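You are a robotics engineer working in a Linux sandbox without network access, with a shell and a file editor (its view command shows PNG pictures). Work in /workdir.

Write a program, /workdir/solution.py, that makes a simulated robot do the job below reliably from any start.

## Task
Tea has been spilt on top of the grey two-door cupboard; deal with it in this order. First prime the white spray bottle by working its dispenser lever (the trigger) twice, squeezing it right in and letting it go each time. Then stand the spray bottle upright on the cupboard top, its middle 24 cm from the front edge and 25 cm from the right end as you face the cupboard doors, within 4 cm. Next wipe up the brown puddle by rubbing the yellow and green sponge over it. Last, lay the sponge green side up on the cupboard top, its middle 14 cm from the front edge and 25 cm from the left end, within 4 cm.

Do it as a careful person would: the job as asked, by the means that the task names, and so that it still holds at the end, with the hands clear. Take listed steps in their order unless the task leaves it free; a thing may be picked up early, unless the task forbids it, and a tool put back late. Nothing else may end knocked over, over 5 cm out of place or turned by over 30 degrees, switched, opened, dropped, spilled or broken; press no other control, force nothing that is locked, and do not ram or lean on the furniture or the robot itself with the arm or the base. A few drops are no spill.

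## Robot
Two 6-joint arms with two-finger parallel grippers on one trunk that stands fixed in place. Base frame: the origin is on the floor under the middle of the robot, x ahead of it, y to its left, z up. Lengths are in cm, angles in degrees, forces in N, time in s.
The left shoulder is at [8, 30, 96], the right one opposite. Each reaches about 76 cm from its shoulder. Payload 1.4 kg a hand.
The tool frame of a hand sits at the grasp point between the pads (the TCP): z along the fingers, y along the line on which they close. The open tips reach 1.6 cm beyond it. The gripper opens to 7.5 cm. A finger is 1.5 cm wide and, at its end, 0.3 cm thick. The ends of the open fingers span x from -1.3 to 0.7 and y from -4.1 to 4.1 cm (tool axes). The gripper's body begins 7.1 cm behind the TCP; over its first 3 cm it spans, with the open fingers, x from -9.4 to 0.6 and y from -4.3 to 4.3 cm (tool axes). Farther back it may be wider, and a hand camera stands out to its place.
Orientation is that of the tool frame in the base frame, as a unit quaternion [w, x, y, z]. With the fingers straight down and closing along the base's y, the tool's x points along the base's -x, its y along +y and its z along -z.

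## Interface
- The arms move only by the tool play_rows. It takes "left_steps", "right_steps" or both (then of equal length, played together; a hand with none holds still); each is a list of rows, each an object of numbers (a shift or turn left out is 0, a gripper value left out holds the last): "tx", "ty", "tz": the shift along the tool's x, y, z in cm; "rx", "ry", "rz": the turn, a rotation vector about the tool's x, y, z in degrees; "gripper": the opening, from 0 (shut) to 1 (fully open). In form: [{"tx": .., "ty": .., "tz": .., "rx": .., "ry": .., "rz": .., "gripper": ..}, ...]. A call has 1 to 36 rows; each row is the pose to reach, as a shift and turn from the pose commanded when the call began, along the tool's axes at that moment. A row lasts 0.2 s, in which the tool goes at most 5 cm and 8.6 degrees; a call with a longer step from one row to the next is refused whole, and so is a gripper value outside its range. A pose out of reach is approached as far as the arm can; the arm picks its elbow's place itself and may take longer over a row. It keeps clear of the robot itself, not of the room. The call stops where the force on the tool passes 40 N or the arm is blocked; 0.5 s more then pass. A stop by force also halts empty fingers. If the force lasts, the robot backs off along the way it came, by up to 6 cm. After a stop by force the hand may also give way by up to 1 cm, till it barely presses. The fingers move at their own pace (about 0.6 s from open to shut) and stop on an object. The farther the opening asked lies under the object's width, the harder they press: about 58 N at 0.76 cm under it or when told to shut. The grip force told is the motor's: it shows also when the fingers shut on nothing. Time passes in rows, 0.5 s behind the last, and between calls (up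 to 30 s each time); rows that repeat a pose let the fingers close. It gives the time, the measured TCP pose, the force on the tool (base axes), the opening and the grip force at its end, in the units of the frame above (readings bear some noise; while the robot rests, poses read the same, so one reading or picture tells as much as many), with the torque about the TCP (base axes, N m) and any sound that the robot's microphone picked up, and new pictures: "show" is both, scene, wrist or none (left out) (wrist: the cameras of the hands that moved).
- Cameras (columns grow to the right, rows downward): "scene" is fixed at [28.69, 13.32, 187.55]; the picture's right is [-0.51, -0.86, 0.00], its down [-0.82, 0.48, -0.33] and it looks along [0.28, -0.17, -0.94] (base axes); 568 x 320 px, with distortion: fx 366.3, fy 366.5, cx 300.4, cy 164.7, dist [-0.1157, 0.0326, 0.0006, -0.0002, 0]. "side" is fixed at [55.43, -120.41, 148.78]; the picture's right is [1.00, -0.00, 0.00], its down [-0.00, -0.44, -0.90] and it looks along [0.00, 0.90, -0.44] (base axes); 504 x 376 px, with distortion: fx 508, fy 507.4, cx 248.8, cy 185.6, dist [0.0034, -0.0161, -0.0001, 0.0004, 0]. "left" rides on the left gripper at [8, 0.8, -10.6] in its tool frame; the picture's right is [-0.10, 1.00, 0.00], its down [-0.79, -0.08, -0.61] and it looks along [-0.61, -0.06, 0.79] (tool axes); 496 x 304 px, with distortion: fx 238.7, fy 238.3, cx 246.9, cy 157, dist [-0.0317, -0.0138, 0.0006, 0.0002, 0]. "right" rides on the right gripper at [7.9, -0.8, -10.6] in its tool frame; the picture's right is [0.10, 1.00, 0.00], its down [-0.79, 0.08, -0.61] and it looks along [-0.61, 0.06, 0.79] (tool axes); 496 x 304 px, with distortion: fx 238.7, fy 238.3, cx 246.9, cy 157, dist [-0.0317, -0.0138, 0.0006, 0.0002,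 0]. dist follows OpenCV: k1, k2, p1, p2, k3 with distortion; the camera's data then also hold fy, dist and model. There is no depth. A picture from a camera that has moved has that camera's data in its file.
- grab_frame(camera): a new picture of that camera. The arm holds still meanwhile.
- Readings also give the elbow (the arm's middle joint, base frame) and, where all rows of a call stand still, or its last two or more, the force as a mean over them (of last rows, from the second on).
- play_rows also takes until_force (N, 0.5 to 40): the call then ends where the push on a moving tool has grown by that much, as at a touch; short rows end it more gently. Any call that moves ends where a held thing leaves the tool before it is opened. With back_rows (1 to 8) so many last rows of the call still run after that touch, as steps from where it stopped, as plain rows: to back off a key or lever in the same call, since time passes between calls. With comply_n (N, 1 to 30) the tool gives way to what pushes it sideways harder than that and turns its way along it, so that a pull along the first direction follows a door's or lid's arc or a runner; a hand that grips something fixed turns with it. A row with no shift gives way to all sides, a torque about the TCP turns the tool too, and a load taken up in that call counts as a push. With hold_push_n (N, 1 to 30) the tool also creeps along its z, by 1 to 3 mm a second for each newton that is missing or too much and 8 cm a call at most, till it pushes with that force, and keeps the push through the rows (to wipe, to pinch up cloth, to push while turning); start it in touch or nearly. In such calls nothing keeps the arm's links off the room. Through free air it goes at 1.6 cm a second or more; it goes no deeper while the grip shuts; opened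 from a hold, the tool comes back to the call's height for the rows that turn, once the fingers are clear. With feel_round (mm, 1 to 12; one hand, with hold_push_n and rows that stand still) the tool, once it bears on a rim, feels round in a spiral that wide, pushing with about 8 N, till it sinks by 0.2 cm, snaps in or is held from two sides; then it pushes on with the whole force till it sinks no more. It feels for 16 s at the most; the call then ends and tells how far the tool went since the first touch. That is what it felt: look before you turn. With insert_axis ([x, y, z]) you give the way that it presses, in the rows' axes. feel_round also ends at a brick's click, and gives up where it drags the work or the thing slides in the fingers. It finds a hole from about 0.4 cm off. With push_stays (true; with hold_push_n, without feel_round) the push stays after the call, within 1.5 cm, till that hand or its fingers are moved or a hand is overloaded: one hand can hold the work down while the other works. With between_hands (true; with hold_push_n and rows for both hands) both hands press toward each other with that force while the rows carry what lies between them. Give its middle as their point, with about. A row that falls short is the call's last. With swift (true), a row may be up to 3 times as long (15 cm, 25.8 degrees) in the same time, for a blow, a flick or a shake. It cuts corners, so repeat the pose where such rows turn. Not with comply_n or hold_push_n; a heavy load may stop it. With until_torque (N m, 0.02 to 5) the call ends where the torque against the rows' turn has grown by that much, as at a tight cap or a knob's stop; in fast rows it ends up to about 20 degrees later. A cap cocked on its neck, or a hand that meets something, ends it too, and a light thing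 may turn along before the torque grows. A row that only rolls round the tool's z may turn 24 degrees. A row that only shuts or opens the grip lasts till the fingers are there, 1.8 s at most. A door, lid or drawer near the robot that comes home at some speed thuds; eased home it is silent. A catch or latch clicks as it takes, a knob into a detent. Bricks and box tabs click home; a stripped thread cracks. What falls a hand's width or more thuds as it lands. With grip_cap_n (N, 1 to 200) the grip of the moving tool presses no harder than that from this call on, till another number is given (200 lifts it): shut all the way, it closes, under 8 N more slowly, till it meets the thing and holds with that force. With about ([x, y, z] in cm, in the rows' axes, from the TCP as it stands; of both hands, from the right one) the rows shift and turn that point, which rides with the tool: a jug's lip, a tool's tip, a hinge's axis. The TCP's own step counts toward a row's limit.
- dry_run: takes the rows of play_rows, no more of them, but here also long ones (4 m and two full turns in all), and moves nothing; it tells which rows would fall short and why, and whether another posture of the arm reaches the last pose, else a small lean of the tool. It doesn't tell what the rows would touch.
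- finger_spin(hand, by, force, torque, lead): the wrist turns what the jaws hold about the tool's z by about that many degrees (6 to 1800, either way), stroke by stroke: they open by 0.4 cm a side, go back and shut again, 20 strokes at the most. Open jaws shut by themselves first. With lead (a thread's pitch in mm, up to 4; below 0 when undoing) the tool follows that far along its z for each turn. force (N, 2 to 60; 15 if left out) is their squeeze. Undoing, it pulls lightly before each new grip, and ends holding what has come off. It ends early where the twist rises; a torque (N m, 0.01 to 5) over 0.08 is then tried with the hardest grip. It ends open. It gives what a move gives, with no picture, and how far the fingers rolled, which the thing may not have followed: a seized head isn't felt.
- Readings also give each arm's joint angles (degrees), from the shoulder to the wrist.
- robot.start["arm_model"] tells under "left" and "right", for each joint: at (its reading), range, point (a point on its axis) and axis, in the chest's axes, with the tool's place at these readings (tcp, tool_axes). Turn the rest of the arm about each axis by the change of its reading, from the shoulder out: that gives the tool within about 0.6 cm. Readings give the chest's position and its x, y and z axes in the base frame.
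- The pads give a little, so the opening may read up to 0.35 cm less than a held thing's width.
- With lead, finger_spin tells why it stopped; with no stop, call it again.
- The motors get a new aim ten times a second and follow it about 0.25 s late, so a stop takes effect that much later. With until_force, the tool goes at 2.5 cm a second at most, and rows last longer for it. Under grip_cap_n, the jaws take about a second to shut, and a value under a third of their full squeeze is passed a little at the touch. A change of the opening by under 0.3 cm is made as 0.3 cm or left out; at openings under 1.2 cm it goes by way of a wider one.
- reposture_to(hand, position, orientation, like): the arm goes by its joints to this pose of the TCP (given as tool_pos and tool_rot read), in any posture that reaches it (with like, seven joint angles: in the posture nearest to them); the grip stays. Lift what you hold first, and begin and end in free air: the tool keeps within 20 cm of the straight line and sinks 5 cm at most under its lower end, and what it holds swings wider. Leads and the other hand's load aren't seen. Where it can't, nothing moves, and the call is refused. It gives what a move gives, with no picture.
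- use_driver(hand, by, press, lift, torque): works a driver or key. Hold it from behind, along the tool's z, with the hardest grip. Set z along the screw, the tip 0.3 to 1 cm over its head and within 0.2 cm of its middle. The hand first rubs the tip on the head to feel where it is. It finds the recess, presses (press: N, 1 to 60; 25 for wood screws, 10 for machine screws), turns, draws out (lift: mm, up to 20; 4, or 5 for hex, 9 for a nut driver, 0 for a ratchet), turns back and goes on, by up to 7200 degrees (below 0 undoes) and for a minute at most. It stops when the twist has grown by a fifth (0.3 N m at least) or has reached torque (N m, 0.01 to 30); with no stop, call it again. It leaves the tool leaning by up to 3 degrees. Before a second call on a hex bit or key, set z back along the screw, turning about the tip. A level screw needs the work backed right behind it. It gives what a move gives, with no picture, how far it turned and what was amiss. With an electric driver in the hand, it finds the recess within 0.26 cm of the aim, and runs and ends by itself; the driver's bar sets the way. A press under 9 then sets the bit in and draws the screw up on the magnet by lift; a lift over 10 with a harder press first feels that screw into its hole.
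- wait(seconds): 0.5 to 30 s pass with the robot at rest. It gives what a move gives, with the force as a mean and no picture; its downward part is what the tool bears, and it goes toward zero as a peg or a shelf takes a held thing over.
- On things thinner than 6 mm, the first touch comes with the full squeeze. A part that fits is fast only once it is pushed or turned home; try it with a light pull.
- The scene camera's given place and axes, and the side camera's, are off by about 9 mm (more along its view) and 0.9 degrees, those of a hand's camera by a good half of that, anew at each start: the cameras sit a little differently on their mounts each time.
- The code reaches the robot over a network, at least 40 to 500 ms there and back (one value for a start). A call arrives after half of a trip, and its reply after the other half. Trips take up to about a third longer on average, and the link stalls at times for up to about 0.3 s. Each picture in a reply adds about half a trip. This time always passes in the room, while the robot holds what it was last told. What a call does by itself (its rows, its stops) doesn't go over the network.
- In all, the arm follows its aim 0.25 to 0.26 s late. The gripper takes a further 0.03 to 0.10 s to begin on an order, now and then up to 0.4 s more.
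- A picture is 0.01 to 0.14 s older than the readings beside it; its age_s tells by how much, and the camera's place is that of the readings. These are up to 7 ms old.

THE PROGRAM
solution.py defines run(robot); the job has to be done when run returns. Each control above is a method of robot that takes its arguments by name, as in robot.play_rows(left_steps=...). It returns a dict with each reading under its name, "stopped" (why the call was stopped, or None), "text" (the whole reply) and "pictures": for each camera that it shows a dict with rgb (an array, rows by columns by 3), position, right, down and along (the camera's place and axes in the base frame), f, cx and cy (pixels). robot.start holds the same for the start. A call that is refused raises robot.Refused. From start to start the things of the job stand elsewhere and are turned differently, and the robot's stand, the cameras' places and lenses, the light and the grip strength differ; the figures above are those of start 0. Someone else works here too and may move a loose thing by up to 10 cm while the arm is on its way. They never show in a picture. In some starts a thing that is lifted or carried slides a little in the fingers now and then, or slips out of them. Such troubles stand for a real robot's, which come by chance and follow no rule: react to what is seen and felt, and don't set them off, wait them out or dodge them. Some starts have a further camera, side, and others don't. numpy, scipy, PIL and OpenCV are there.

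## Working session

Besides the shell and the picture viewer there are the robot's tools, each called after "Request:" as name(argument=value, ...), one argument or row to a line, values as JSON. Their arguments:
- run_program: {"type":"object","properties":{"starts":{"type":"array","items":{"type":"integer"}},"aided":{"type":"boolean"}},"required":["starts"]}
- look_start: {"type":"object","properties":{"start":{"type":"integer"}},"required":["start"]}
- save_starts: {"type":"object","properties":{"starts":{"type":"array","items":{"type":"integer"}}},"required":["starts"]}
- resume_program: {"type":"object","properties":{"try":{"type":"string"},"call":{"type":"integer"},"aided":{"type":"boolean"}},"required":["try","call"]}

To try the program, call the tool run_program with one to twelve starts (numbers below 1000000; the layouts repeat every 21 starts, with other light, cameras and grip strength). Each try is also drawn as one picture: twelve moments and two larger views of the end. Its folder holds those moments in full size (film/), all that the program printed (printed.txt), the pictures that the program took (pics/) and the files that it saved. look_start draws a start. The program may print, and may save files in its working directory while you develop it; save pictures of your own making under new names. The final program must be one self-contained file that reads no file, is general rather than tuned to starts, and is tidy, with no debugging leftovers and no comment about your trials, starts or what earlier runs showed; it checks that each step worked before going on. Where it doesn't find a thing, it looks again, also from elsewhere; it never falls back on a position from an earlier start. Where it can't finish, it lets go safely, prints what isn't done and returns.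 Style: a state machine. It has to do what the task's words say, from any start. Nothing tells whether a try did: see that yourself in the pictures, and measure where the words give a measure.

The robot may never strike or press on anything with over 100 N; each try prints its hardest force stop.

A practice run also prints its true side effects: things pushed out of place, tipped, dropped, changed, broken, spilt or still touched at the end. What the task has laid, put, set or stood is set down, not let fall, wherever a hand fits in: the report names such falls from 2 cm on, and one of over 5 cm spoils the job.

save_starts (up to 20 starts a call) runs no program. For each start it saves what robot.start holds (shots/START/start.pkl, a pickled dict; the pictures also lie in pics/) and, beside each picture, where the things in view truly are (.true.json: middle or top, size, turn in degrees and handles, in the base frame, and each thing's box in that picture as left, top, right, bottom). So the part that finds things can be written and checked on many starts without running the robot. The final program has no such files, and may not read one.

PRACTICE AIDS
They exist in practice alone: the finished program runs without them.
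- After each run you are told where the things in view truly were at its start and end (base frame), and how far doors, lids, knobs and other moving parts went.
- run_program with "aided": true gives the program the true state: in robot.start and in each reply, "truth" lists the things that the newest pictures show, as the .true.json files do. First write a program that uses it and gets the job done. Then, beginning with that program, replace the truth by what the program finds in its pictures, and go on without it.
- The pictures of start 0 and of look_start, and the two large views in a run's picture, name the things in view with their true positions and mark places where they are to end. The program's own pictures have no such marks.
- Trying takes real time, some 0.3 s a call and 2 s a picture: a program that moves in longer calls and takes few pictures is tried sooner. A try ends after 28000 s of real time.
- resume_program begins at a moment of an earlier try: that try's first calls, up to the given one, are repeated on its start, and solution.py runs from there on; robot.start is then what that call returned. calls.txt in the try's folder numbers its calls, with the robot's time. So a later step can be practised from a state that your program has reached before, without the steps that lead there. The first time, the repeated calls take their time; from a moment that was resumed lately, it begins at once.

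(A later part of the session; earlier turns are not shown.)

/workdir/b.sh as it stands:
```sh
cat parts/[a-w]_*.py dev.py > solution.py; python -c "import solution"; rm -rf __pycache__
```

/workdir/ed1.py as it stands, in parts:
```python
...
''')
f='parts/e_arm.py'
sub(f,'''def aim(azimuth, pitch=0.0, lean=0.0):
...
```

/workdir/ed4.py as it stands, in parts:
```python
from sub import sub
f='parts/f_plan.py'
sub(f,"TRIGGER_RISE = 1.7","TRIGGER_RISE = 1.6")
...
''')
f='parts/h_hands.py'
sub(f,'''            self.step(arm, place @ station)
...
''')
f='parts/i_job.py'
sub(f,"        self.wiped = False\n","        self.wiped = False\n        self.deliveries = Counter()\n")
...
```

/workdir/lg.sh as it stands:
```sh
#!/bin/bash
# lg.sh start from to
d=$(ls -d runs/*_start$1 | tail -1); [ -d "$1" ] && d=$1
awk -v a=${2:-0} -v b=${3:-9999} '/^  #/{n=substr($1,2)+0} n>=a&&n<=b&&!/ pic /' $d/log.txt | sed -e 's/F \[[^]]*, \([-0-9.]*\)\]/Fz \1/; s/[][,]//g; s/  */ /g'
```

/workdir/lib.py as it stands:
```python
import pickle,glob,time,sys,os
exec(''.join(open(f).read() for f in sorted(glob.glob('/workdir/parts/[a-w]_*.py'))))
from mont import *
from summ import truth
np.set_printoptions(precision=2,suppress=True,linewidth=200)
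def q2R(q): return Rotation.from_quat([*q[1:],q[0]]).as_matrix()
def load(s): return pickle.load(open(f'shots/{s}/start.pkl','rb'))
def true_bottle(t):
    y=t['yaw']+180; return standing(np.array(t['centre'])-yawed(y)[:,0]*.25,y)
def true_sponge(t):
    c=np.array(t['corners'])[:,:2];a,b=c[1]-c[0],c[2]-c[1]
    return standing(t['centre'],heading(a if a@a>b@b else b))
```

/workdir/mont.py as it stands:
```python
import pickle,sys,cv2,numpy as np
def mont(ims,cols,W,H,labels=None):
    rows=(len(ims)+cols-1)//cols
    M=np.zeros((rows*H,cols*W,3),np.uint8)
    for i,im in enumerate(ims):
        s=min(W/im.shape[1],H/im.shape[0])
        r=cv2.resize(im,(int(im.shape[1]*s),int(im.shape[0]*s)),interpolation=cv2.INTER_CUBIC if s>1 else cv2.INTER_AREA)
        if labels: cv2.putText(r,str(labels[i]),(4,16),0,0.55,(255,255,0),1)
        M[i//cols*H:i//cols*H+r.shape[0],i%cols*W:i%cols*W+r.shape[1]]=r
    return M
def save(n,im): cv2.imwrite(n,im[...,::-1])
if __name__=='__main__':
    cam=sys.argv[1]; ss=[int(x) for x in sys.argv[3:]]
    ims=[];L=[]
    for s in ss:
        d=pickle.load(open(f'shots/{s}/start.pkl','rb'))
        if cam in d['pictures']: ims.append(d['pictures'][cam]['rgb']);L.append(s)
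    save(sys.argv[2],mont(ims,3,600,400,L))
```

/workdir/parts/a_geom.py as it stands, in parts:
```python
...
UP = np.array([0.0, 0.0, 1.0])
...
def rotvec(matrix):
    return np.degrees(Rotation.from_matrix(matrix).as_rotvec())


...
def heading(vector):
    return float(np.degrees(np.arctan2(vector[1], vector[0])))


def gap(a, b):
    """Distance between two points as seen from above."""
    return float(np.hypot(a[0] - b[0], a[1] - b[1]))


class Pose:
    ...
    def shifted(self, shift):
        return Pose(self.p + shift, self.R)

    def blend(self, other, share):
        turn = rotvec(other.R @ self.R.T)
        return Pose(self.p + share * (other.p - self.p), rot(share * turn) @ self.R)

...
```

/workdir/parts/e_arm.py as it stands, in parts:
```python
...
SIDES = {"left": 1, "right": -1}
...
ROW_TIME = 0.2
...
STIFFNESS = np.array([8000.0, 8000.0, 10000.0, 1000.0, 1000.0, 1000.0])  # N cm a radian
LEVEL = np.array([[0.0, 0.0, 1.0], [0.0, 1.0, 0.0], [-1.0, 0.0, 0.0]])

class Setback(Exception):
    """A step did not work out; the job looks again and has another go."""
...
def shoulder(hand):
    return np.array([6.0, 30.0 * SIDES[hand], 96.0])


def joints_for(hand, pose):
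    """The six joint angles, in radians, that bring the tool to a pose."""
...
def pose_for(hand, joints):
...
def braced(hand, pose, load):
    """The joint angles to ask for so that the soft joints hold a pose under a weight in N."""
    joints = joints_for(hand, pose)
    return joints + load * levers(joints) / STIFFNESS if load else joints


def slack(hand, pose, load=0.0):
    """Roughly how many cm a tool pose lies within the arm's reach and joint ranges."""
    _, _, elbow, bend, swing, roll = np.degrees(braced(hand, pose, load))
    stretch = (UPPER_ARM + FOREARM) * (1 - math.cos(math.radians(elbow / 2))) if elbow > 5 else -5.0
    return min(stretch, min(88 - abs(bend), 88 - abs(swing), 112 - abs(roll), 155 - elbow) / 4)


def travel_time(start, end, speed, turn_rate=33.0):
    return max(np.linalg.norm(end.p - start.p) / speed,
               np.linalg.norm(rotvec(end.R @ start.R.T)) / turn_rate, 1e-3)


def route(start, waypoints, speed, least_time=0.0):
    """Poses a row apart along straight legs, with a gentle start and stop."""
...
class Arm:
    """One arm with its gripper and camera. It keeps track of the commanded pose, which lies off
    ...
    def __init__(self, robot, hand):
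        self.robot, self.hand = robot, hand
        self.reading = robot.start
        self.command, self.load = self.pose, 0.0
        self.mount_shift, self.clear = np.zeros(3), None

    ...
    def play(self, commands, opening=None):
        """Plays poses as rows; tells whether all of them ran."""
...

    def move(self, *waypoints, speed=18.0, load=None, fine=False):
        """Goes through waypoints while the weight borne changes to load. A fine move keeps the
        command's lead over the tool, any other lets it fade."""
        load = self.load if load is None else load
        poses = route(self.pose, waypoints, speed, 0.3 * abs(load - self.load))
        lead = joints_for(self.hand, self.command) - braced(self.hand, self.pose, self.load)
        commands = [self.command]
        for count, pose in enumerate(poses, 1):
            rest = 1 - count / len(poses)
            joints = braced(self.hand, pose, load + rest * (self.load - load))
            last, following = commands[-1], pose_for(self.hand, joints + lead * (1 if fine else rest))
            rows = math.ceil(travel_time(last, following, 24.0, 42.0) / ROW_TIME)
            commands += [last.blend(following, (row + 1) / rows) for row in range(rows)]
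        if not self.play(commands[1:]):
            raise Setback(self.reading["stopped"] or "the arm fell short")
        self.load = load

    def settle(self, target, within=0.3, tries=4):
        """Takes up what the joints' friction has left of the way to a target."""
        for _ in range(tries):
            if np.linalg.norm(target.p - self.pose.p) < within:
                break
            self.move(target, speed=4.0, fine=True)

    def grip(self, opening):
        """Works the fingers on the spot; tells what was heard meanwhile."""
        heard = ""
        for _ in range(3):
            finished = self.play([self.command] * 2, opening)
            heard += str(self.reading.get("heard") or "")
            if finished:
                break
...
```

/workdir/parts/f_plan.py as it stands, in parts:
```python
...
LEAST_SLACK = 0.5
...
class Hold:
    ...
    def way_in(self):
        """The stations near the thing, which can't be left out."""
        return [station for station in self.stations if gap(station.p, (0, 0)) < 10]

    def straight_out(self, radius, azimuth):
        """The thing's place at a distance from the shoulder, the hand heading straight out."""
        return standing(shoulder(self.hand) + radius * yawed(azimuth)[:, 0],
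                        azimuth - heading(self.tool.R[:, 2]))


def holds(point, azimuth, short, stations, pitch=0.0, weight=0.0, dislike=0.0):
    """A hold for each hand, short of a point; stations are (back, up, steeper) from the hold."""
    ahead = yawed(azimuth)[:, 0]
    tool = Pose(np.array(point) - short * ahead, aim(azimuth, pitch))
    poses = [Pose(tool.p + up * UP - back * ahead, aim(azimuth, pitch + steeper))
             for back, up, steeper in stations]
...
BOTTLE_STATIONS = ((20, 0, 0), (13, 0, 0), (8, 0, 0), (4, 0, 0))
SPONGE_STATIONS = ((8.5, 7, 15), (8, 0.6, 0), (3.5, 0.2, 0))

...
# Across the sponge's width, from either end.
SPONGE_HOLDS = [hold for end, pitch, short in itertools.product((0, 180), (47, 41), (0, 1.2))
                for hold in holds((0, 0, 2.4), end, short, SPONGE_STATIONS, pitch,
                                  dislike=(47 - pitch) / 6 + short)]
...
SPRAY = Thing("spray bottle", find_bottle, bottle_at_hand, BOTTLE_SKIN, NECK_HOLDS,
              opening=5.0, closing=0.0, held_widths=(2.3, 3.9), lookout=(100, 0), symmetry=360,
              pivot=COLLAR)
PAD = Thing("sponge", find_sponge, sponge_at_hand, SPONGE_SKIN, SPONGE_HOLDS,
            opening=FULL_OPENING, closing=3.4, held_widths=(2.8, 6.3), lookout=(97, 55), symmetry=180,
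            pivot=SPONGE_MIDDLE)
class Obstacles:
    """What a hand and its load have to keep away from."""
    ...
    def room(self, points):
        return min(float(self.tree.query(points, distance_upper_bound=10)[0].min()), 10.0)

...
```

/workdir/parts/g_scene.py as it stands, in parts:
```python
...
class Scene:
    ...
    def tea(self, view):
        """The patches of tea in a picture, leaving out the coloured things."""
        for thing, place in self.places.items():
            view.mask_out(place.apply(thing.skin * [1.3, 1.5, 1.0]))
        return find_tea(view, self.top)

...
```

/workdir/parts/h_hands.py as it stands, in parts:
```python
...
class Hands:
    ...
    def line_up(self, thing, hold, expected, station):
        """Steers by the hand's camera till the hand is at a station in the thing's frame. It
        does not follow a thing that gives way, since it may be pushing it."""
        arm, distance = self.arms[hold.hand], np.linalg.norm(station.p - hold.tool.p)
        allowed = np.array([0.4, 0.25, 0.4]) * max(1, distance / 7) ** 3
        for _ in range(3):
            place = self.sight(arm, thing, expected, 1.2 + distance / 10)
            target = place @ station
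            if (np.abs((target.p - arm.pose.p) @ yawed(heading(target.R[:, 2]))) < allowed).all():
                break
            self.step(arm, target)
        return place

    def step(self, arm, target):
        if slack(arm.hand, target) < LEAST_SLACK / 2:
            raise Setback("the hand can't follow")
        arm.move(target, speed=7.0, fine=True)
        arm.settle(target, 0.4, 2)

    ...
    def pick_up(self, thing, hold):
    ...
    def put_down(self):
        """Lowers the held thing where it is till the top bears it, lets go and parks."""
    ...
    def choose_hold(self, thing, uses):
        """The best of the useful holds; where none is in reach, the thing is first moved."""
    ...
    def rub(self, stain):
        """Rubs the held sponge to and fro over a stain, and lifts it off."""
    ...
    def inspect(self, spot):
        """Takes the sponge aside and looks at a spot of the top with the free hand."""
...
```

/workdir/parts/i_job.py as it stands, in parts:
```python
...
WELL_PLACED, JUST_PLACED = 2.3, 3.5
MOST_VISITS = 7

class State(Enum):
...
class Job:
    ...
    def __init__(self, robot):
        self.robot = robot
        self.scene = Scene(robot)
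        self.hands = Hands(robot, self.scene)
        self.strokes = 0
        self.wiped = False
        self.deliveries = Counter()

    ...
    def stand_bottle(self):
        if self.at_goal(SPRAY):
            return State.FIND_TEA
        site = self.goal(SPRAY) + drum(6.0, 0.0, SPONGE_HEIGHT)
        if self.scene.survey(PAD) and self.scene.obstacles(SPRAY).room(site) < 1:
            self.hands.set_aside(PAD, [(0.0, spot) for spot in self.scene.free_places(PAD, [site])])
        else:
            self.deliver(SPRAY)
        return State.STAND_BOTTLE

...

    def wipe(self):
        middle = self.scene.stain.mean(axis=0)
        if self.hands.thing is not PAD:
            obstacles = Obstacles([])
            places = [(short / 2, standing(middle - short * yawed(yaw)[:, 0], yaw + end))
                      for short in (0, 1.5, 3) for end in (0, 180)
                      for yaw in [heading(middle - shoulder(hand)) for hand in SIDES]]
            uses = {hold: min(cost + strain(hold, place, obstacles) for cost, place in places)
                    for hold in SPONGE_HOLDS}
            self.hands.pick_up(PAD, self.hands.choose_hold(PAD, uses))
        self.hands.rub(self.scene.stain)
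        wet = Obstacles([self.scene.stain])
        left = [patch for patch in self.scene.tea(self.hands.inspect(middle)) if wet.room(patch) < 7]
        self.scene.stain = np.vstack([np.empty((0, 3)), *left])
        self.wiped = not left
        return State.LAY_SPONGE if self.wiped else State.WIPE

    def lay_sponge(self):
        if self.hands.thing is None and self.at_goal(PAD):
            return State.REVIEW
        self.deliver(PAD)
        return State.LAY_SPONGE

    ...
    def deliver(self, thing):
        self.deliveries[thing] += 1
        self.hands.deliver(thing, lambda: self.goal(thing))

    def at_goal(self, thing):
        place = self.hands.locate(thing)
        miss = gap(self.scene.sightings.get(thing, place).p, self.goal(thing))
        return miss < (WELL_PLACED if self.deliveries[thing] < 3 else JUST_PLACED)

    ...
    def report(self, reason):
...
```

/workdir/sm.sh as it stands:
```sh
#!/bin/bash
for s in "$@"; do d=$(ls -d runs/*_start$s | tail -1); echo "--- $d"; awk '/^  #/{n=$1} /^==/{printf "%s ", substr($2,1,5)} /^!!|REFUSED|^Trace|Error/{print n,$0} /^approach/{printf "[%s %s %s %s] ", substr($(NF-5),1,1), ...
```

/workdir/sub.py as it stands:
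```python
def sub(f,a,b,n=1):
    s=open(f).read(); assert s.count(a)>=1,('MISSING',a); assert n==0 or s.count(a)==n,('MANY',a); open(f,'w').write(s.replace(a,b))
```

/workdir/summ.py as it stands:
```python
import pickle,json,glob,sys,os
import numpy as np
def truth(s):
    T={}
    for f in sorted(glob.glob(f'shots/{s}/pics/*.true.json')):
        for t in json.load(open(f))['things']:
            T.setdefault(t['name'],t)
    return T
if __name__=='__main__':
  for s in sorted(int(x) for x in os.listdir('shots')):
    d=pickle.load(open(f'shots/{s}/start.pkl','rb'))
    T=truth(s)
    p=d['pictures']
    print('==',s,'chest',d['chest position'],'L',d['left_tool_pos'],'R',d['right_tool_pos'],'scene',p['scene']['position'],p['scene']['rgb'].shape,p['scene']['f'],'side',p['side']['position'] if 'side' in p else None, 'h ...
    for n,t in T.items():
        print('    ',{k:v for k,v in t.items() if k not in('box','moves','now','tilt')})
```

View /workdir/v/f.png

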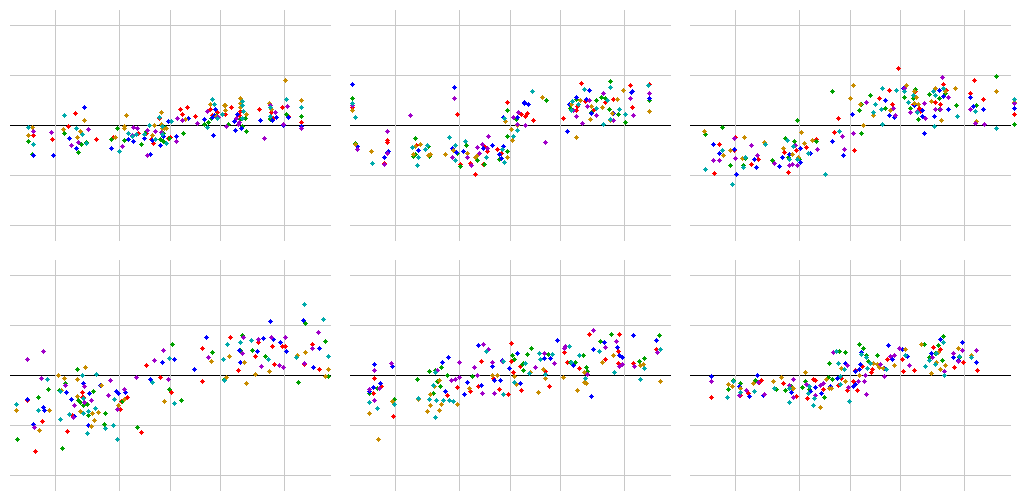

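```bash
cd /workdir && cat > tf2.py <<'E'
from lib import *
from scipy.optimize import least_squares
D=[]
for d in sys.argv[1:]:
    D+=[dict(e,d=d) for e in pickle.load(open(d+'/log.pkl','rb')) if not e['cam'] and e['ok'] and e['sq']<2]
def pred(x,e):
    d,a,b=np.radians(x[:6]),np.radians(abs(x[6])),np.radians(x[7:13])
    q=e['q0'].copy();l=e['c'][0]-q-b
    for c0,c1 in zip(e['c'],e['c'][1:]):
        for k in range(4):
            dc=(c1-c0)/4
            l2=np.clip(l+dc,-d,d); t=d*np.sign(dc); l3=t+(l-t)*np.exp(-abs(dc)/(a+1e-9))
            l=np.where(abs(l3-l)<abs(l2-l),l3,l2)
    return e['c'][-1]-l-b
def res(x,D=D):
    o=[]
    for e in D:
        A,B=pose_for(e['hand'],pred(x,e)),pose_for(e['hand'],e['q1']);o.append(np.r_[A.p-B.p,rotvec(A.R@B.R.T)*.2])
    return np.array(o)
print('none',res(np.zeros(13)).std(0))
r=least_squares(lambda x:res(x).ravel(),[.2,.5,.5,.45,.3,.3,1]+[0]*6,loss='soft_l1',f_scale=.2);print(r.x,res(r.x).std(0),abs(res(r.x)).max(0))
for d in sys.argv[1:]:
  for h in SIDES:
    S=[e for e in D if e['d']==d and e['hand']==h]
    s=least_squares(lambda x:res(x,S).ravel(),r.x);print(s.x,res(s.x,S).std(0)[:3])
E
python tf2.py runs/015*
```

```text
none [0.16 0.12 0.31 0.06 0.09 0.05]
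[ 0.21  0.47  0.49  0.47  0.29  0.3   0.38 -0.05 -0.08 -0.06 -0.05  0.08  0.04] [0.08 0.07 0.12 0.03 0.04 0.03] [0.38 0.25 0.35 0.08 0.15 0.08]
[ 0.21  0.43  0.46  0.41  0.35  0.25  0.31  0.01 -0.09 -0.06  0.    0.06  0.01] [0.05 0.06 0.11]
[ 0.19  0.51  0.49  0.51  0.25  0.32  0.35 -0.13 -0.03  0.   -0.15  0.15  0.14] [0.07 0.05 0.12]
[ 0.25  0.52  0.51  0.5   0.29  0.33  0.55 -0.18 -0.04 -0.12  0.    0.27  0.08] [0.06 0.07 0.11]
[ 0.22  0.49  0.48  0.49  0.27  0.23  0.08  0.13 -0.1   0.2  -0.45 -0.21  0.06] [0.07 0.05 0.1 ]
[ 0.14  0.4   0.46  0.47  0.14  0.24  0.02 -0.06 -0.09 -0.21  0.26  0.2   0.  ] [0.07 0.06 0.1 ]
[ 0.25  0.5   0.5   0.45  0.37  0.37  0.39 -0.04 -0.11  0.02 -0.28  0.06  0.01] [0.1  0.07 0.11]
```

```bash
cd /workdir && ./lg.sh runs/014_start19 99 113 | sed 's/trueB([^)]*)//; s/sponge //' | cut -c1-130;echo; ./lg.sh runs/011_start2 100 111 | sed 's/trueB([^)]*)//; s/sponge //' | cut -c1-130
```

```text
near (59.3 -32.1 80.2 y24)  trueS(59.4 -31.9 81.6 top83.2 y24)
 #100 t156.7 R n5 59.27 -32.16 82.55 az25 p47 Fz 1.0 w 7.5 0.1 
 #101 t158.7 R n2 59.66 -32.17 82.93 az24 p47 Fz 0.9 w 2.7 15.8 stopped in row 2 (right hand): the held thing left the tool; the c
 #102 t159.9 R n2 59.62 -32.16 82.89 az24 p47 Fz -0.6 w 3.44 10.5 
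 #103 t161.7 R n5 59.23 -32.18 83.9 az25 p48 Fz -2.2 w 3.44 10.2 
 #104 t163.2 R n4 59.62 -32.15 84.69 az25 p47 Fz -1.5 w 3.44 10.1 
carry to (70.0 -18.9 80.0 y10) load 1.1
 #105 t165.0 R n5 62.48 -28.89 86.78 az21 p45 Fz 0.7 w 3.44 10.0 
 #106 t166.8 R n5 64.95 -25.59 85.47 az17 p47 Fz 0.1 w 3.44 10.4 
 #107 t168.6 R n5 67.63 -22.3 85.32 az13 p47 Fz 0.1 w 3.44 10.0 
 #108 t170.3 R n5 70.3 -19.01 85.3 az10 p47 Fz -1.0 w 3.44 10.5 
 #109 t173.9 R n10 70.28 -18.91 83.41 az10 p47 Fz 0.5 w 3.51 10.2 stopped in row 10 (right hand): the held thing left the tool; th
!! stopped in row 10 (right hand): the held thing left the tool; the commanded pose is now the measured one
 #110 t176.0 R n6 70.42 -18.76 83.0 az10 p46 Fz 3.2 w 3.53 10.3 
 #111 t177.8 R n5 70.24 -18.85 83.18 az10 p46 Fz 3.3 w 3.51 10.3 
 #112 t179.6 R n5 70.33 -18.93 83.32 az10 p46 Fz 0.3 w 3.51 10.4 
near (70.1 -18.8 80.4 y10)  trueS(69.9 -18.9 81.7 top83.4 y10)
 #113 t181.2 R n2 70.23 -18.89 83.32 az10 p46 Fz 0.6 w 4.07 7.9 

 #100 t147.7 R n4 53.2 -28.4 81.92 az25 p47 Fz 0.8 w 7.5 0.0 
near (56.5 -26.9 79.5 y24)  trueS(56.7 -27.0 81.6 top83.2 y22)
 #102 t149.8 R n5 56.66 -26.97 82.01 az24 p47 Fz 1.4 w 7.5 0.1 
 #103 t151.3 R n2 56.94 -26.97 82.24 az23 p46 Fz 1.5 w 3.45 9.2 
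 #104 t153.0 R n5 56.69 -27.18 83.81 az24 p47 Fz -2.0 w 3.42 8.9 
 #105 t154.5 R n4 56.96 -27.11 84.17 az23 p46 Fz -0.8 w 3.42 9.8 
carry to (64.2 -18.4 80.0 y12) load 0.6
 #106 t156.4 R n6 61.0 -22.8 86.06 az17 p45 Fz -0.2 w 3.42 9.8 
 #107 t158.3 R n6 64.69 -18.44 84.72 az11 p46 Fz 0.1 w 3.42 9.3 
 #108 t161.7 R n9 64.41 -18.57 82.4 az11 p46 Fz 1.2 w 3.52 9.0 stopped in row 9 (right hand): the held thing left the tool; the co
!! stopped in row 9 (right hand): the held thing left the tool; the commanded pose is now the measured one
 #109 t163.3 R n5 64.6 -18.56 82.21 az11 p45 Fz 2.7 w 3.55 10.1 
 #110 t165.1 R n5 64.53 -18.64 82.11 az11 p46 Fz 1.6 w 3.55 9.9 
 #111 t166.9 R n5 64.59 -18.55 82.22 az11 p46 Fz 0.3 w 3.55 9.3 
near (64.2 -18.4 80.0 y12)  trueS(64.6 -18.4 81.7 top83.4 y10)ls: cannot access 'runs/*_startruns/014_start19': No such file or directory
ls: cannot access 'runs/*_startruns/011_start2': No such file or directory
```

```bash
cd /workdir
sed -i 's/^d=.*/d=$(ls -d runs\/*_start$1 2>\/dev\/null| tail -1); [ -d "$1" ] \&\& d=$1/' lg.sh
cat > ed5.py <<'E'
from sub import sub
f='parts/e_arm.py'
sub(f,"LEVEL = np.array([[0.0, 0.0, 1.0]","FRICTION = np.radians([0.21, 0.47, 0.49, 0.47, 0.29, 0.3])  # how far a joint trails its aim\nLEVEL = np.array([[0.0, 0.0, 1.0]")
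sub(f,'''        self.command, self.load = self.pose, 0.0
        self.mount''','''        self.command, self.load, self.drag = self.pose, 0.0, np.zeros(6)
        self.mount''')
sub(f,'''                self.command, self.load = self.pose, 0.0
''','''                self.command, self.load, self.drag = self.pose, 0.0, np.zeros(6)
''')
s=open(f).read()
a=s.index("    def move(");b=s.index("    def settle(")
s=s[:a]+'''    def move(self, *waypoints, speed=18.0, load=None, fine=False):
        """Goes through waypoints while the weight borne changes to load. Something soft that
        settles in the fingers may stop the call as if it had left them; the move then goes on."""
        load = self.load if load is None else load
        for _ in range(4):
            poses = route(self.pose, waypoints, speed, 0.3 * abs(load - self.load))
            if self.play(self.commands_for(poses, load, fine)):
                self.load = load
                return
            if not ("left the tool" in str(self.reading["stopped"]) and 4 < self.squeeze < 25):
                break
            waypoints = waypoints[-1:]
        raise Setback(self.reading["stopped"] or "the arm fell short")

    def commands_for(self, poses, load, fine):
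        """What to ask for so that the tool passes through poses despite load and friction. A fine
        move also keeps whatever else the command now leads by; any other lets that fade."""
        joints = braced(self.hand, self.pose, self.load)
        trim = joints_for(self.hand, self.command) - joints - FRICTION * self.drag
        commands = [self.command]
        for count, pose in enumerate(poses, 1):
            rest = 1 - count / len(poses)
            before, joints = joints, braced(self.hand, pose, load + rest * (self.load - load))
            self.drag = np.clip(self.drag + (joints - before) / 0.002, -1, 1)
            last = commands[-1]
            following = pose_for(self.hand, joints + FRICTION * self.drag + trim * (1 if fine else rest))
            rows = math.ceil(travel_time(last, following, 24.0, 42.0) / ROW_TIME)
            commands += [last.blend(following, (row + 1) / rows) for row in range(rows)]
        return commands[1:]

'''+s[b:]
open(f,'w').write(s)
f='parts/f_plan.py'
sub(f,"((8.5, 7, 15), (8, 0.6, 0), (3.5, 0.2, 0))","((8.5, 7, 15), (8.5, 0.5, 0), (6.5, 0.1, 0), (3.5, 0, 0))")
sub(f,'''                        azimuth - heading(self.tool.R[:, 2]))
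''','''                        azimuth - heading(self.tool.R[:, 2]))

    def shortfall(self, points):
        """How far the farthest of some points lies beyond where the held thing's middle can go."""
        reach = next(radius for radius in np.arange(80, 0, -0.5) if slack(
            self.hand, (self.straight_out(radius, 0) @ self.tool).shifted(2 * UP)) > LEAST_SLACK)
        return max(gap(point, shoulder(self.hand)) for point in points) - reach
''')
sub(f,"(47, 41), (0, 1.2))","(47, 41), (0, 1.2, 2.2))")
sub(f,"if gap(station.p, (0, 0)) < 10]","if gap(station.p, (0, 0)) < 12]")
f='parts/h_hands.py'
sub(f,"np.array([0.4, 0.25, 0.4])","np.array([0.4, 0.2, 0.4])")
sub(f,"arm.settle(target, 0.4, 2)","arm.settle(target, 0.3, 2)")
f='parts/i_job.py'
s=open(f).read()
a=s.index("    def wipe(");b=s.index("    def lay_sponge(")
s=s[:a]+'''    def wipe(self):
        stain = self.scene.stain
        beyond = {hold: max(hold.shortfall(stain), 2.0) for hold in SPONGE_HOLDS}
        least = min(beyond.values())
        if self.hands.thing and self.hands.hold.shortfall(stain) > max(least + 1.0, 4.0):
            self.hands.put_down()
        if self.hands.thing is None:
            uses = {hold: 2 * cost for hold, cost in beyond.items() if cost < least + 1.1}
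            self.hands.pick_up(PAD, self.hands.choose_hold(PAD, uses))
        self.hands.rub(self.scene.stain)
        self.rubs += 1
        wet, view = Obstacles([self.scene.stain]), self.hands.inspect(self.scene.stain.mean(axis=0))
        left = [patch for patch in self.scene.tea(view) if wet.room(patch) < 7]
        self.scene.stain = np.vstack([np.empty((0, 3)), *left])
        self.wiped = not left
        return State.LAY_SPONGE if self.wiped or self.rubs == MOST_RUBS else State.WIPE

'''+s[b:]
open(f,'w').write(s)
sub(f,"        self.strokes = 0\n","        self.strokes = self.rubs = 0\n")
sub(f,"MOST_VISITS = 7","MOST_RUBS = 4\nMOST_VISITS = 9")
sub(f,'''        if self.at_goal(SPRAY):
            return State.DONE
        self.deliver(SPRAY)
        return State.LAY_SPONGE
''','''        if not self.at_goal(SPRAY):
            self.deliver(SPRAY)
            return State.LAY_SPONGE
        if not self.wiped:
            self.report("some tea does not come off")
        return State.DONE
''')
E
python ed5.py && sh b.sh
```

```text
(no output)
```

Request:
run_program(
  starts=[0,1,3,5,8,15],
  aided=true,
)

```text
start 0: the program ran to its end; ended at 286 s after 170 calls; force stops 0; side effects: none; picture: runs/016_start0/film.png
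truly, at the start (base frame, cm): spray bottle trigger middle [62.1, 21.5, 102.5], turned to -0.0 degrees (shut 0.0, open 20.0); spray bottle middle [60.2, 18.3, 93.5], turned -121.0 degrees; supply cupboard top top [69.8, 0.0, 80.0], turned -90.0 degrees; sponge middle [60.3, -21.6, 81.6]; mug middle [78.0, -33.0, 84.7], turned 180.0 degrees; filled water bottle middle [82.8, 35.0, 91.0], turned -180.0 degrees
truly, at the end (base frame, cm): spray bottle trigger middle [78.6, -16.8, 102.5], turned to -0.0 degrees (shut 0.0, open 20.0); spray bottle middle [74.9, -16.4, 93.5], turned 174.0 degrees; supply cupboard top top [69.8, 0.0, 80.0], turned -90.0 degrees; sponge middle [64.6, 14.4, 81.6]; bottle cap middle [82.8, 35.0, 101.6], turned 180.0 degrees; mug middle [78.0, -33.0, 84.7], turned 180.0 degrees; filled water bottle middle [82.8, 35.0, 91.0], turned -180.0 degrees
truly, parts that move: spray bottle trigger turns from 0 (shut) to 20 (open) degrees: -0 at the start, -0 to 20 on the way, -0 at the end; right supply cupboard door turns from 0 (shut) to 108 (open) degrees: 0 at the start, 0 to 0 on the way, 0 at the end; left supply cupboard door turns from 0 (shut) to 108 (open) degrees: 0 at the start, 0 to 0 on the way, 0 at the end

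start 1: the program ran to its end; ended at 233 s after 149 calls; force stops 0; side effects: none; picture: runs/016_start1/film.png
truly, at the start (base frame, cm): spray bottle trigger middle [61.7, 13.6, 102.5], turned to -0.0 degrees (shut 0.0, open 20.0); spray bottle middle [64.9, 15.4, 93.5], turned 28.0 degrees; supply cupboard top top [74.8, 0.0, 80.0], turned -90.0 degrees; sponge middle [63.3, -24.2, 81.6]; mug middle [83.0, -33.0, 84.7], turned 180.0 degrees
truly, at the end (base frame, cm): spray bottle trigger middle [75.9, -15.7, 102.5], turned to -0.0 degrees (shut 0.0, open 20.0); spray bottle middle [79.5, -14.9, 93.5], turned 12.0 degrees; supply cupboard top top [74.8, 0.0, 80.0], turned -90.0 degrees; sponge middle [63.6, 0.4, 81.6]
truly, parts that move: spray bottle trigger turns from 0 (shut) to 20 (open) degrees: -0 at the start, -0 to 20 on the way, -0 at the end; right supply cupboard door turns from 0 (shut) to 108 (open) degrees: 0 at the start, 0 to 0 on the way, 0 at the end; left supply cupboard door turns from 0 (shut) to 108 (open) degrees: 0 at the start, 0 to 0 on the way, 0 at the end
Stopped because the sponge is out of reach. Not done: laying the sponge in its place.

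start 3: the program ran to its end; ended at 326 s after 198 calls; force stops 0; side effects: none; picture: runs/016_start3/film.png
truly, at the start (base frame, cm): spray bottle middle [59.2, 13.6, 93.5], turned -74.0 degrees; supply cupboard top top [69.8, -5.0, 80.0], turned -90.0 degrees; sponge middle [56.6, -22.0, 81.6]; mug middle [78.0, -38.0, 84.7], turned 180.0 degrees; filled water bottle middle [82.8, 30.0, 91.0], turned -180.0 degrees
truly, at the end (base frame, cm): spray bottle trigger middle [72.5, -15.1, 102.5], turned to -0.0 degrees (shut 0.0, open 20.0); spray bottle middle [72.0, -18.8, 93.5], turned -98.0 degrees; supply cupboard top top [69.8, -5.0, 80.0], turned -90.0 degrees; sponge middle [64.0, 9.6, 81.6]; bottle cap middle [82.8, 30.0, 101.6], turned 180.0 degrees
truly, parts that move: spray bottle trigger turns from 0 (shut) to 20 (open) degrees: -0 at the start, -0 to 20 on the way, -0 at the end; right supply cupboard door turns from 0 (shut) to 108 (open) degrees: 0 at the start, 0 to 0 on the way, 0 at the end; left supply cupboard door turns from 0 (shut) to 108 (open) degrees: 0 at the start, 0 to 0 on the way, 0 at the end

start 5: the program ran to its end; ended at 273 s after 156 calls; force stops 0; side effects: none; picture: runs/016_start5/film.png
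truly, at the start (base frame, cm): spray bottle middle [55.8, 6.1, 93.5], turned -76.0 degrees; supply cupboard top top [69.8, -10.0, 80.0], turned -90.0 degrees; sponge middle [59.9, -23.2, 81.6]; mug middle [78.0, -43.0, 84.7], turned 180.0 degrees; filled water bottle middle [82.8, 25.0, 91.0], turned -180.0 degrees
truly, at the end (base frame, cm): spray bottle trigger middle [74.0, -20.8, 102.5], turned to -0.0 degrees (shut 0.0, open 20.0); spray bottle middle [73.2, -24.4, 93.5], turned -102.0 degrees; supply cupboard top top [69.8, -10.0, 80.0], turned -90.0 degrees; sponge middle [63.6, 4.2, 81.6]; bottle cap middle [82.8, 25.0, 101.6], turned 180.0 degrees
truly, parts that move: spray bottle trigger turns from 0 (shut) to 20 (open) degrees: -0 at the start, -0 to 20 on the way, -0 at the end; right supply cupboard door turns from 0 (shut) to 108 (open) degrees: 0 at the start, 0 to 0 on the way, 0 at the end; left supply cupboard door turns from 0 (shut) to 108 (open) degrees: 0 at the start, 0 to 0 on the way, 0 at the end

start 8: the program ran to its end; ended at 311 s after 173 calls; force stops 0; side effects: none; picture: runs/016_start8/film.png
truly, at the start (base frame, cm): spray bottle trigger middle [50.9, 18.1, 102.5], turned to -0.0 degrees (shut 0.0, open 20.0); spray bottle middle [54.4, 16.9, 93.5], turned -20.0 degrees; supply cupboard top top [69.8, 0.0, 80.0], turned -90.0 degrees; sponge middle [60.2, -22.3, 81.6]; mug middle [78.0, -33.0, 84.7], turned 180.0 degrees; filled water bottle middle [82.8, 35.0, 91.0], turned -180.0 degrees
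truly, at the end (base frame, cm): spray bottle trigger middle [73.4, -11.4, 102.5], turned to -0.0 degrees (shut 0.0, open 20.0); spray bottle middle [74.4, -15.0, 93.5], turned -74.0 degrees; supply cupboard top top [69.8, 0.0, 80.0], turned -90.0 degrees; sponge middle [64.6, 15.2, 81.6]; bottle cap middle [82.8, 35.0, 101.6], turned 180.0 degrees
truly, parts that move: spray bottle trigger turns from 0 (shut) to 20 (open) degrees: -0 at the start, -0 to 20 on the way, -0 at the end; right supply cupboard door turns from 0 (shut) to 108 (open) degrees: 0 at the start, 0 to 0 on the way, 0 at the end; left supply cupboard door turns from 0 (shut) to 108 (open) degrees: 0 at the start, 0 to 0 on the way, 0 at the end

start 15: the program ran to its end; ended at 254 s after 166 calls; force stops 0; side effects: none; picture: runs/016_start15/film.png
truly, at the start (base frame, cm): spray bottle trigger middle [64.1, 16.9, 102.5], turned to -0.0 degrees (shut 0.0, open 20.0); spray bottle middle [60.7, 15.5, 93.5], turned -157.0 degrees; supply cupboard top top [69.8, 0.0, 80.0], turned -90.0 degrees; sponge middle [64.3, -27.2, 81.6]; mug middle [78.0, -33.0, 84.7], turned 180.0 degrees; filled water bottle middle [82.8, 35.0, 91.0], turned -180.0 degrees
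truly, at the end (base frame, cm): spray bottle trigger middle [77.3, -18.3, 102.5], turned to -0.0 degrees (shut 0.0, open 20.0); spray bottle middle [74.1, -16.5, 93.5], turned 150.0 degrees; supply cupboard top top [69.8, 0.0, 80.0], turned -90.0 degrees; sponge middle [63.9, 14.3, 81.6]; bottle cap middle [82.8, 35.0, 101.6], turned 180.0 degrees; filled water bottle middle [82.8, 35.0, 91.0], turned -180.0 degrees
truly, parts that move: spray bottle trigger turns from 0 (shut) to 20 (open) degrees: -0 at the start, -0 to 20 on the way, -0 at the end; right supply cupboard door turns from 0 (shut) to 108 (open) degrees: 0 at the start, 0 to 0 on the way, 0 at the end; left supply cupboard door turns from 0 (shut) to 108 (open) degrees: 0 at the start, 0 to 0 on the way, 0 at the end
```

```bash
cd /workdir && ./sm.sh 0 1 3 5 8 15
```

```text
--- runs/016_start0
PREPA PRIME [l psi-98 pitch-0 slack9.2] STAND [r psi0 pitch2 slack4.1] STAND FIND_ WIPE [r psi0 pitch47 slack11.6] LAY_S [l psi0 pitch47 slack4.3] LAY_S REVIE 

--- runs/016_start1
PREPA PRIME [l psi98 pitch-0 slack10.0] STAND [r psi180 pitch-12 slack2.2] STAND FIND_ WIPE [r psi0 pitch41 slack10.1] LAY_S [l psi0 pitch41 slack2.7] #131 !! the sponge is not where it was
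LAY_S #135 !! the sponge is out of reach
LAY_S #137 !! the sponge is out of reach
LAY_S #139 !! the sponge is out of reach
LAY_S #141 !! the sponge is out of reach
LAY_S #143 !! the sponge is out of reach
LAY_S #145 !! the sponge is out of reach
LAY_S #147 !! the sponge is out of reach
LAY_S #149 !! the sponge is out of reach

--- runs/016_start3
PREPA PRIME [l psi-98 pitch-0 slack8.2] STAND [r psi-75 pitch2 slack7.3] STAND [r psi-90 pitch2 slack8.5] #75 !! the spray bottle is not where it was
STAND [r psi0 pitch2 slack7.9] STAND FIND_ WIPE [r psi0 pitch47 slack13.6] LAY_S [l psi0 pitch47 slack4.7] LAY_S REVIE 

--- runs/016_start5
PREPA PRIME [l psi-98 pitch-0 slack8.2] STAND [r psi-75 pitch2 slack6.4] STAND FIND_ WIPE [r psi180 pitch47 slack12.1] LAY_S [l psi180 pitch47 slack5.0] LAY_S REVIE 

--- runs/016_start8
PREPA PRIME [r psi-98 pitch-0 slack8.8] STAND [r psi-90 pitch2 slack6.5] STAND FIND_ WIPE [r psi0 pitch41 slack6.0] LAY_S [l psi180 pitch47 slack3.9] LAY_S REVIE 

--- runs/016_start15
PREPA PRIME [l psi-88 pitch-0 slack4.5] STAND [r psi0 pitch2 slack5.5] #41 !! the spray bottle is not where it was
STAND [r psi15 pitch-12 slack4.1] STAND FIND_ WIPE [r psi0 pitch47 slack7.9] LAY_S [l psi0 pitch47 slack5.1] LAY_S REVIE 
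```

```bash
cd /workdir && S() { sed 's/trueB([^)]*)//; s/sponge //' | cut -c1-130; }; B() { sed 's/trueS.*//; s/spray bottle //' | cut -c1-130; }; ./lg.sh 1 109 134 | S; echo; ./lg.sh 3 42 76 | B; echo; ./lg.sh 15 30 45 | B
```

```text
 #109 t178.4 R n23 69.01 -6.49 82.66 az23 p41 Fz 3.9 w 3.53 8.8 
 #110 t180.8 R n9 69.53 -6.62 85.98 az22 p40 Fz 0.4 w 3.53 8.3 
carry to (62.7 -19.0 80.0 y11) load 0.5
 #111 t182.7 R n6 64.26 -9.53 83.92 az21 p42 Fz -2.6 w 3.53 8.5 
 #112 t184.6 R n6 60.12 -12.75 85.6 az18 p40 Fz -0.8 w 3.53 8.6 
 #113 t186.5 R n6 55.45 -15.8 85.51 az16 p40 Fz -0.9 w 3.53 8.5 
 #114 t188.3 R n6 60.71 -19.09 85.84 az11 p40 Fz 0.7 w 3.53 8.1 
near (62.8 -18.8 82.8 y11)  trueS(63.4 -18.7 84.3 top86.2 y7)
 #115 t191.4 L n12 53.19 5.88 96.13 az-27 p55 Fz -2.7 w 7.49 0.0 
 #117 t194.8 L n12 41.02 36.05 108.18 az0 p-0 Fz 3.4 w 7.49 0.0 
tea 
== LAY_SPONGE
carry to (62.4 0.9 80.0 y0) load 0.5
 #118 t196.8 R n6 60.68 -14.07 85.56 az9 p40 Fz -0.1 w 3.53 8.6 
 #119 t198.7 R n6 60.56 -8.88 85.52 az6 p40 Fz -1.3 w 3.53 8.8 
 #120 t200.6 R n6 60.45 -4.03 85.38 az3 p41 Fz 0.5 w 3.53 8.0 
 #121 t202.5 R n6 60.34 1.0 85.34 az-0 p41 Fz -0.4 w 3.53 9.1 
 #122 t204.9 R n9 60.71 1.37 83.05 az1 p39 Fz 3.9 w 3.53 9.3 
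 #123 t206.6 R n5 60.5 1.13 83.15 az0 p40 Fz 0.8 w 3.53 8.5 
 #124 t208.3 R n5 60.76 1.27 83.63 az1 p40 Fz -0.2 w 3.53 8.3 
near (62.8 1.1 80.7 y-0)  trueS(63.6 0.5 81.9 top83.8 y-1)
 #125 t209.4 R n2 60.85 1.25 83.78 az1 p39 Fz -1.0 w 4.26 6.1 
 #126 t210.6 R n2 60.86 1.27 83.8 az1 p39 Fz -0.2 w 7.49 0.1 
 #127 t213.5 R n11 49.84 1.26 89.81 az0 p40 Fz -1.2 w 7.49 0.0 
 #128 t217.0 R n14 40.94 -35.88 107.64 az-0 p0 Fz -0.6 w 7.49 0.0 
survey (63.2 1.1 80.0 y0) shift 0.1 -0.86 top 74.47 0.89  trueS(63.6 0.4 81.6 top83.2 y-1)
approach left psi0 az0 pitch41 lean0 slack2.7
 #130 t220.8 L n14 54.67 1.14 89.85 az0 p56 Fz -3.1 w 7.49 0.1 
 quality 0.91 (68.1 0.6 73.9 y85)
near (68.3 0.5 73.9 y85)  trueS(63.6 0.4 81.6 top83.2 y-1)
!! the is not where it was
 #132 t224.1 L n11 43.55 1.08 96.05 az1 p56 Fz 1.3 w 7.49 0.0 
 #133 t227.4 L n13 40.86 36.09 107.93 az-0 p0 Fz 2.6 w 7.49 0.1 
== LAY_SPONGE
survey (63.2 1.1 80.0 y-0) shift 0.1 -0.86 top 74.47 0.89  trueS(63.6 0.4 81.6 top83.2 y-1)

 #42 t57.1 R n7 48.88 7.36 96.22 az31 p2 Fz 1.8 w 7.49 0.1 
near (60.5 14.2 78.0 y106) trueB(59.4 13.7 foot80.0 y101 t0) 
 #44 t59.5 R n6 53.59 9.62 96.81 az31 p2 Fz 0.9 w 7.49 0.1 
near (60.6 13.4 78.2 y105) trueB(59.4 13.7 foot80.0 y101 t0) 
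 #46 t61.8 R n5 56.78 11.28 96.88 az30 p2 Fz -0.2 w 7.49 0.1 
near (60.6 13.2 78.3 y103) trueB(59.4 13.7 foot80.0 y101 t0) 
 #48 t63.8 R n4 56.8 11.08 96.86 az28 p2 Fz -1.0 w 7.49 0.1 
near (60.5 13.5 78.4 y105) trueB(59.4 13.7 foot80.0 y101 t0) 
 #50 t65.7 R n2 56.8 11.08 96.86 az28 p2 Fz -1.6 w 4.99 0.1 
 #51 t67.4 R n5 60.22 13.2 97.37 az30 p2 Fz 1.0 w 4.99 0.0 
 #52 t68.8 R n2 60.4 13.04 97.47 az30 p2 Fz 1.0 w 3.01 54.0 
 #53 t71.7 R n11 60.38 12.91 97.99 az30 p3 Fz -8.0 w 3.01 54.0 
 #54 t73.4 R n5 60.31 12.94 98.11 az30 p3 Fz -10.3 w 3.01 53.9 
 #55 t75.2 R n5 60.39 12.98 98.81 az30 p2 Fz -10.5 w 3.01 54.5 
 #56 t76.7 R n4 60.47 13.08 99.81 az30 p1 Fz -10.3 w 3.01 54.3 
carry to (74.9 -20.0 80.0 y90) load 9.1
 #57 t78.6 R n6 63.04 7.4 100.84 az27 p-0 Fz -8.7 w 3.39 54.3 
 #58 t80.6 R n6 65.28 2.16 100.68 az25 p-0 Fz -8.5 w 3.36 54.2 
 #59 t82.5 R n6 67.37 -3.45 100.56 az23 p1 Fz -7.3 w 3.36 53.7 
 #60 t84.4 R n6 69.86 -9.48 100.47 az19 p1 Fz -5.8 w 3.36 54.1 
 #61 t86.3 R n6 72.32 -14.69 100.47 az17 p1 Fz -6.6 w 3.36 54.2 
 #62 t88.3 R n6 74.64 -20.38 100.47 az15 p1 Fz -5.2 w 3.33 54.5 
 #63 t91.2 R n11 75.08 -20.67 100.24 az15 p-4 Fz -0.9 w 3.26 53.9 
 #64 t95.5 R n18 75.02 -20.54 99.91 az14 p-3 Fz 3.9 w 3.26 54.1 
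 #65 t97.3 R n5 75.07 -20.56 100.13 az14 p-4 Fz 0.9 w 3.26 53.6 
near (74.9 -20.1 82.7 y90) trueB(73.5 -20.4 foot79.8 y108 t10) 
 #66 t98.6 R n2 75.07 -20.6 100.11 az14 p-3 Fz -0.7 w 3.87 0.1 
 #67 t99.9 R n2 75.06 -20.62 100.06 az14 p-3 Fz 0.0 w 4.96 0.2 
 #68 t102.5 R n9 64.44 -23.4 99.68 az14 p-3 Fz -3.4 w 4.96 0.0 
 #69 t105.2 R n10 41.05 -36.1 108.2 az-0 p-0 Fz 0.4 w 4.96 0.1 
 #70 t106.5 R n2 41.03 -36.08 108.2 az-0 p-0 Fz 1.7 w 7.46 0.0 
== STAND_BOTTLE
survey (73.0 -21.9 80.0 y108) shift 1.59 -0.4 top 70.71 -4.9 trueB(71.4 -21.5 foot80.0 y108 t0) 
survey sponge (57.8 -22.1 80.0 y28) shift 1.59 -0.4 top 70.71 -4.9 trueB(71.4 -21.5 foot80.0 y108 t0) 
survey (73.0 -21.9 80.0 y108) shift 1.59 -0.4 top 70.71 -4.9 trueB(71.4 -21.5 foot80.0 y108 t0) 
approach right psi-90 az18 pitch2 lean0 slack8.5
 #74 t110.6 R n7 53.58 -28.2 98.61 az18 p2 Fz 0.9 w 7.46 0.0 
near (72.5 -20.5 77.6 y28) trueB(71.4 -21.5 foot80.0 y108 t0) 
!! the is not where it was
 #76 t113.6 R n9 43.16 -31.84 98.62 az18 p2 Fz -0.9 w 7.46 0.2 

 #30 t33.2 L n4 61.41 15.71 101.24 az-65 p-1 Fz -1.0 w 7.49 0.0 
 #31 t34.4 L n2 61.06 15.51 101.07 az-65 p-1 Fz -0.2 w 5.14 55.3 {'heard': 'click'}
 #32 t35.6 L n2 61.23 15.61 101.15 az-65 p-1 Fz -0.9 w 7.49 0.1 
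 #33 t37.2 L n2 60.78 15.39 100.88 az-65 p-1 Fz -0.2 w 4.92 54.9 {'heard': 'click'}
 #34 t38.4 L n2 61.02 15.5 100.9 az-65 p-1 Fz -0.4 w 7.49 0.1 
 #35 t40.8 L n9 56.35 25.37 100.64 az-65 p-1 Fz -1.6 w 7.49 0.0 
 #36 t43.8 L n12 40.92 35.93 108.06 az-0 p0 Fz 1.3 w 7.49 0.0 
== STAND_BOTTLE
survey (59.7 14.5 80.0 y23) shift -2.78 -2.64 top 69.06 -1.89 trueB(60.5 15.2 foot80.0 y24 t0) 
survey sponge (63.3 -29.6 80.0 y9) shift -2.78 -2.64 top 69.06 -1.89 trueB(60.5 15.2 foot80.0 y24 t0) 
survey (59.7 14.5 80.0 y23) shift -2.78 -2.64 top 69.06 -1.89 trueB(60.5 15.2 foot80.0 y24 t0) 
approach right psi0 az23 pitch2 lean0 slack5.5
 #40 t48.8 R n15 41.17 6.98 98.35 az23 p2 Fz -0.9 w 7.49 0.0 
near (62.9 16.9 80.8 y23) trueB(60.5 15.2 foot80.0 y24 t0) 
!! the is not where it was
 #42 t51.4 R n9 31.08 2.81 98.11 az23 p3 Fz -1.4 w 7.49 0.1 
 #43 t54.8 R n14 41.16 -35.92 108.08 az0 p-0 Fz -1.3 w 7.49 0.1 
== STAND_BOTTLE
survey (59.7 14.5 80.0 y23) shift -2.78 -2.64 top 69.06 -1.89 trueB(60.5 15.2 foot80.0 y24 t0) 
survey sponge (63.3 -29.6 80.0 y9) shift -2.78 -2.64 top 69.06 -1.89 trueB(60.5 15.2 foot80.0 y24 t0) 
```

```bash
cd /workdir && ls runs/016_start3/film; grep "^tea" runs/016_start3/log.txt; python - <<'E'
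from mont import *
import glob,cv2
fs=sorted(glob.glob('runs/016_start3/film/*'))
ims=[cv2.imread(f)[:,:,::-1] for f in fs[2:5]];print(ims[0].shape)
save('v/l.png',mont(ims[1:2],1,640,480,['a']))
E
```

```text
00_0s.png
01_11s.png
02_47s.png
03_66s.png
04_102s.png
05_116s.png
06_140s.png
07_168s.png
08_216s.png
09_272s.png
10_310s.png
11_326s.png
tea 49.2@62.3,-6.7
tea 54.2@63.5,-6.9
tea 
(400, 640, 3)
```

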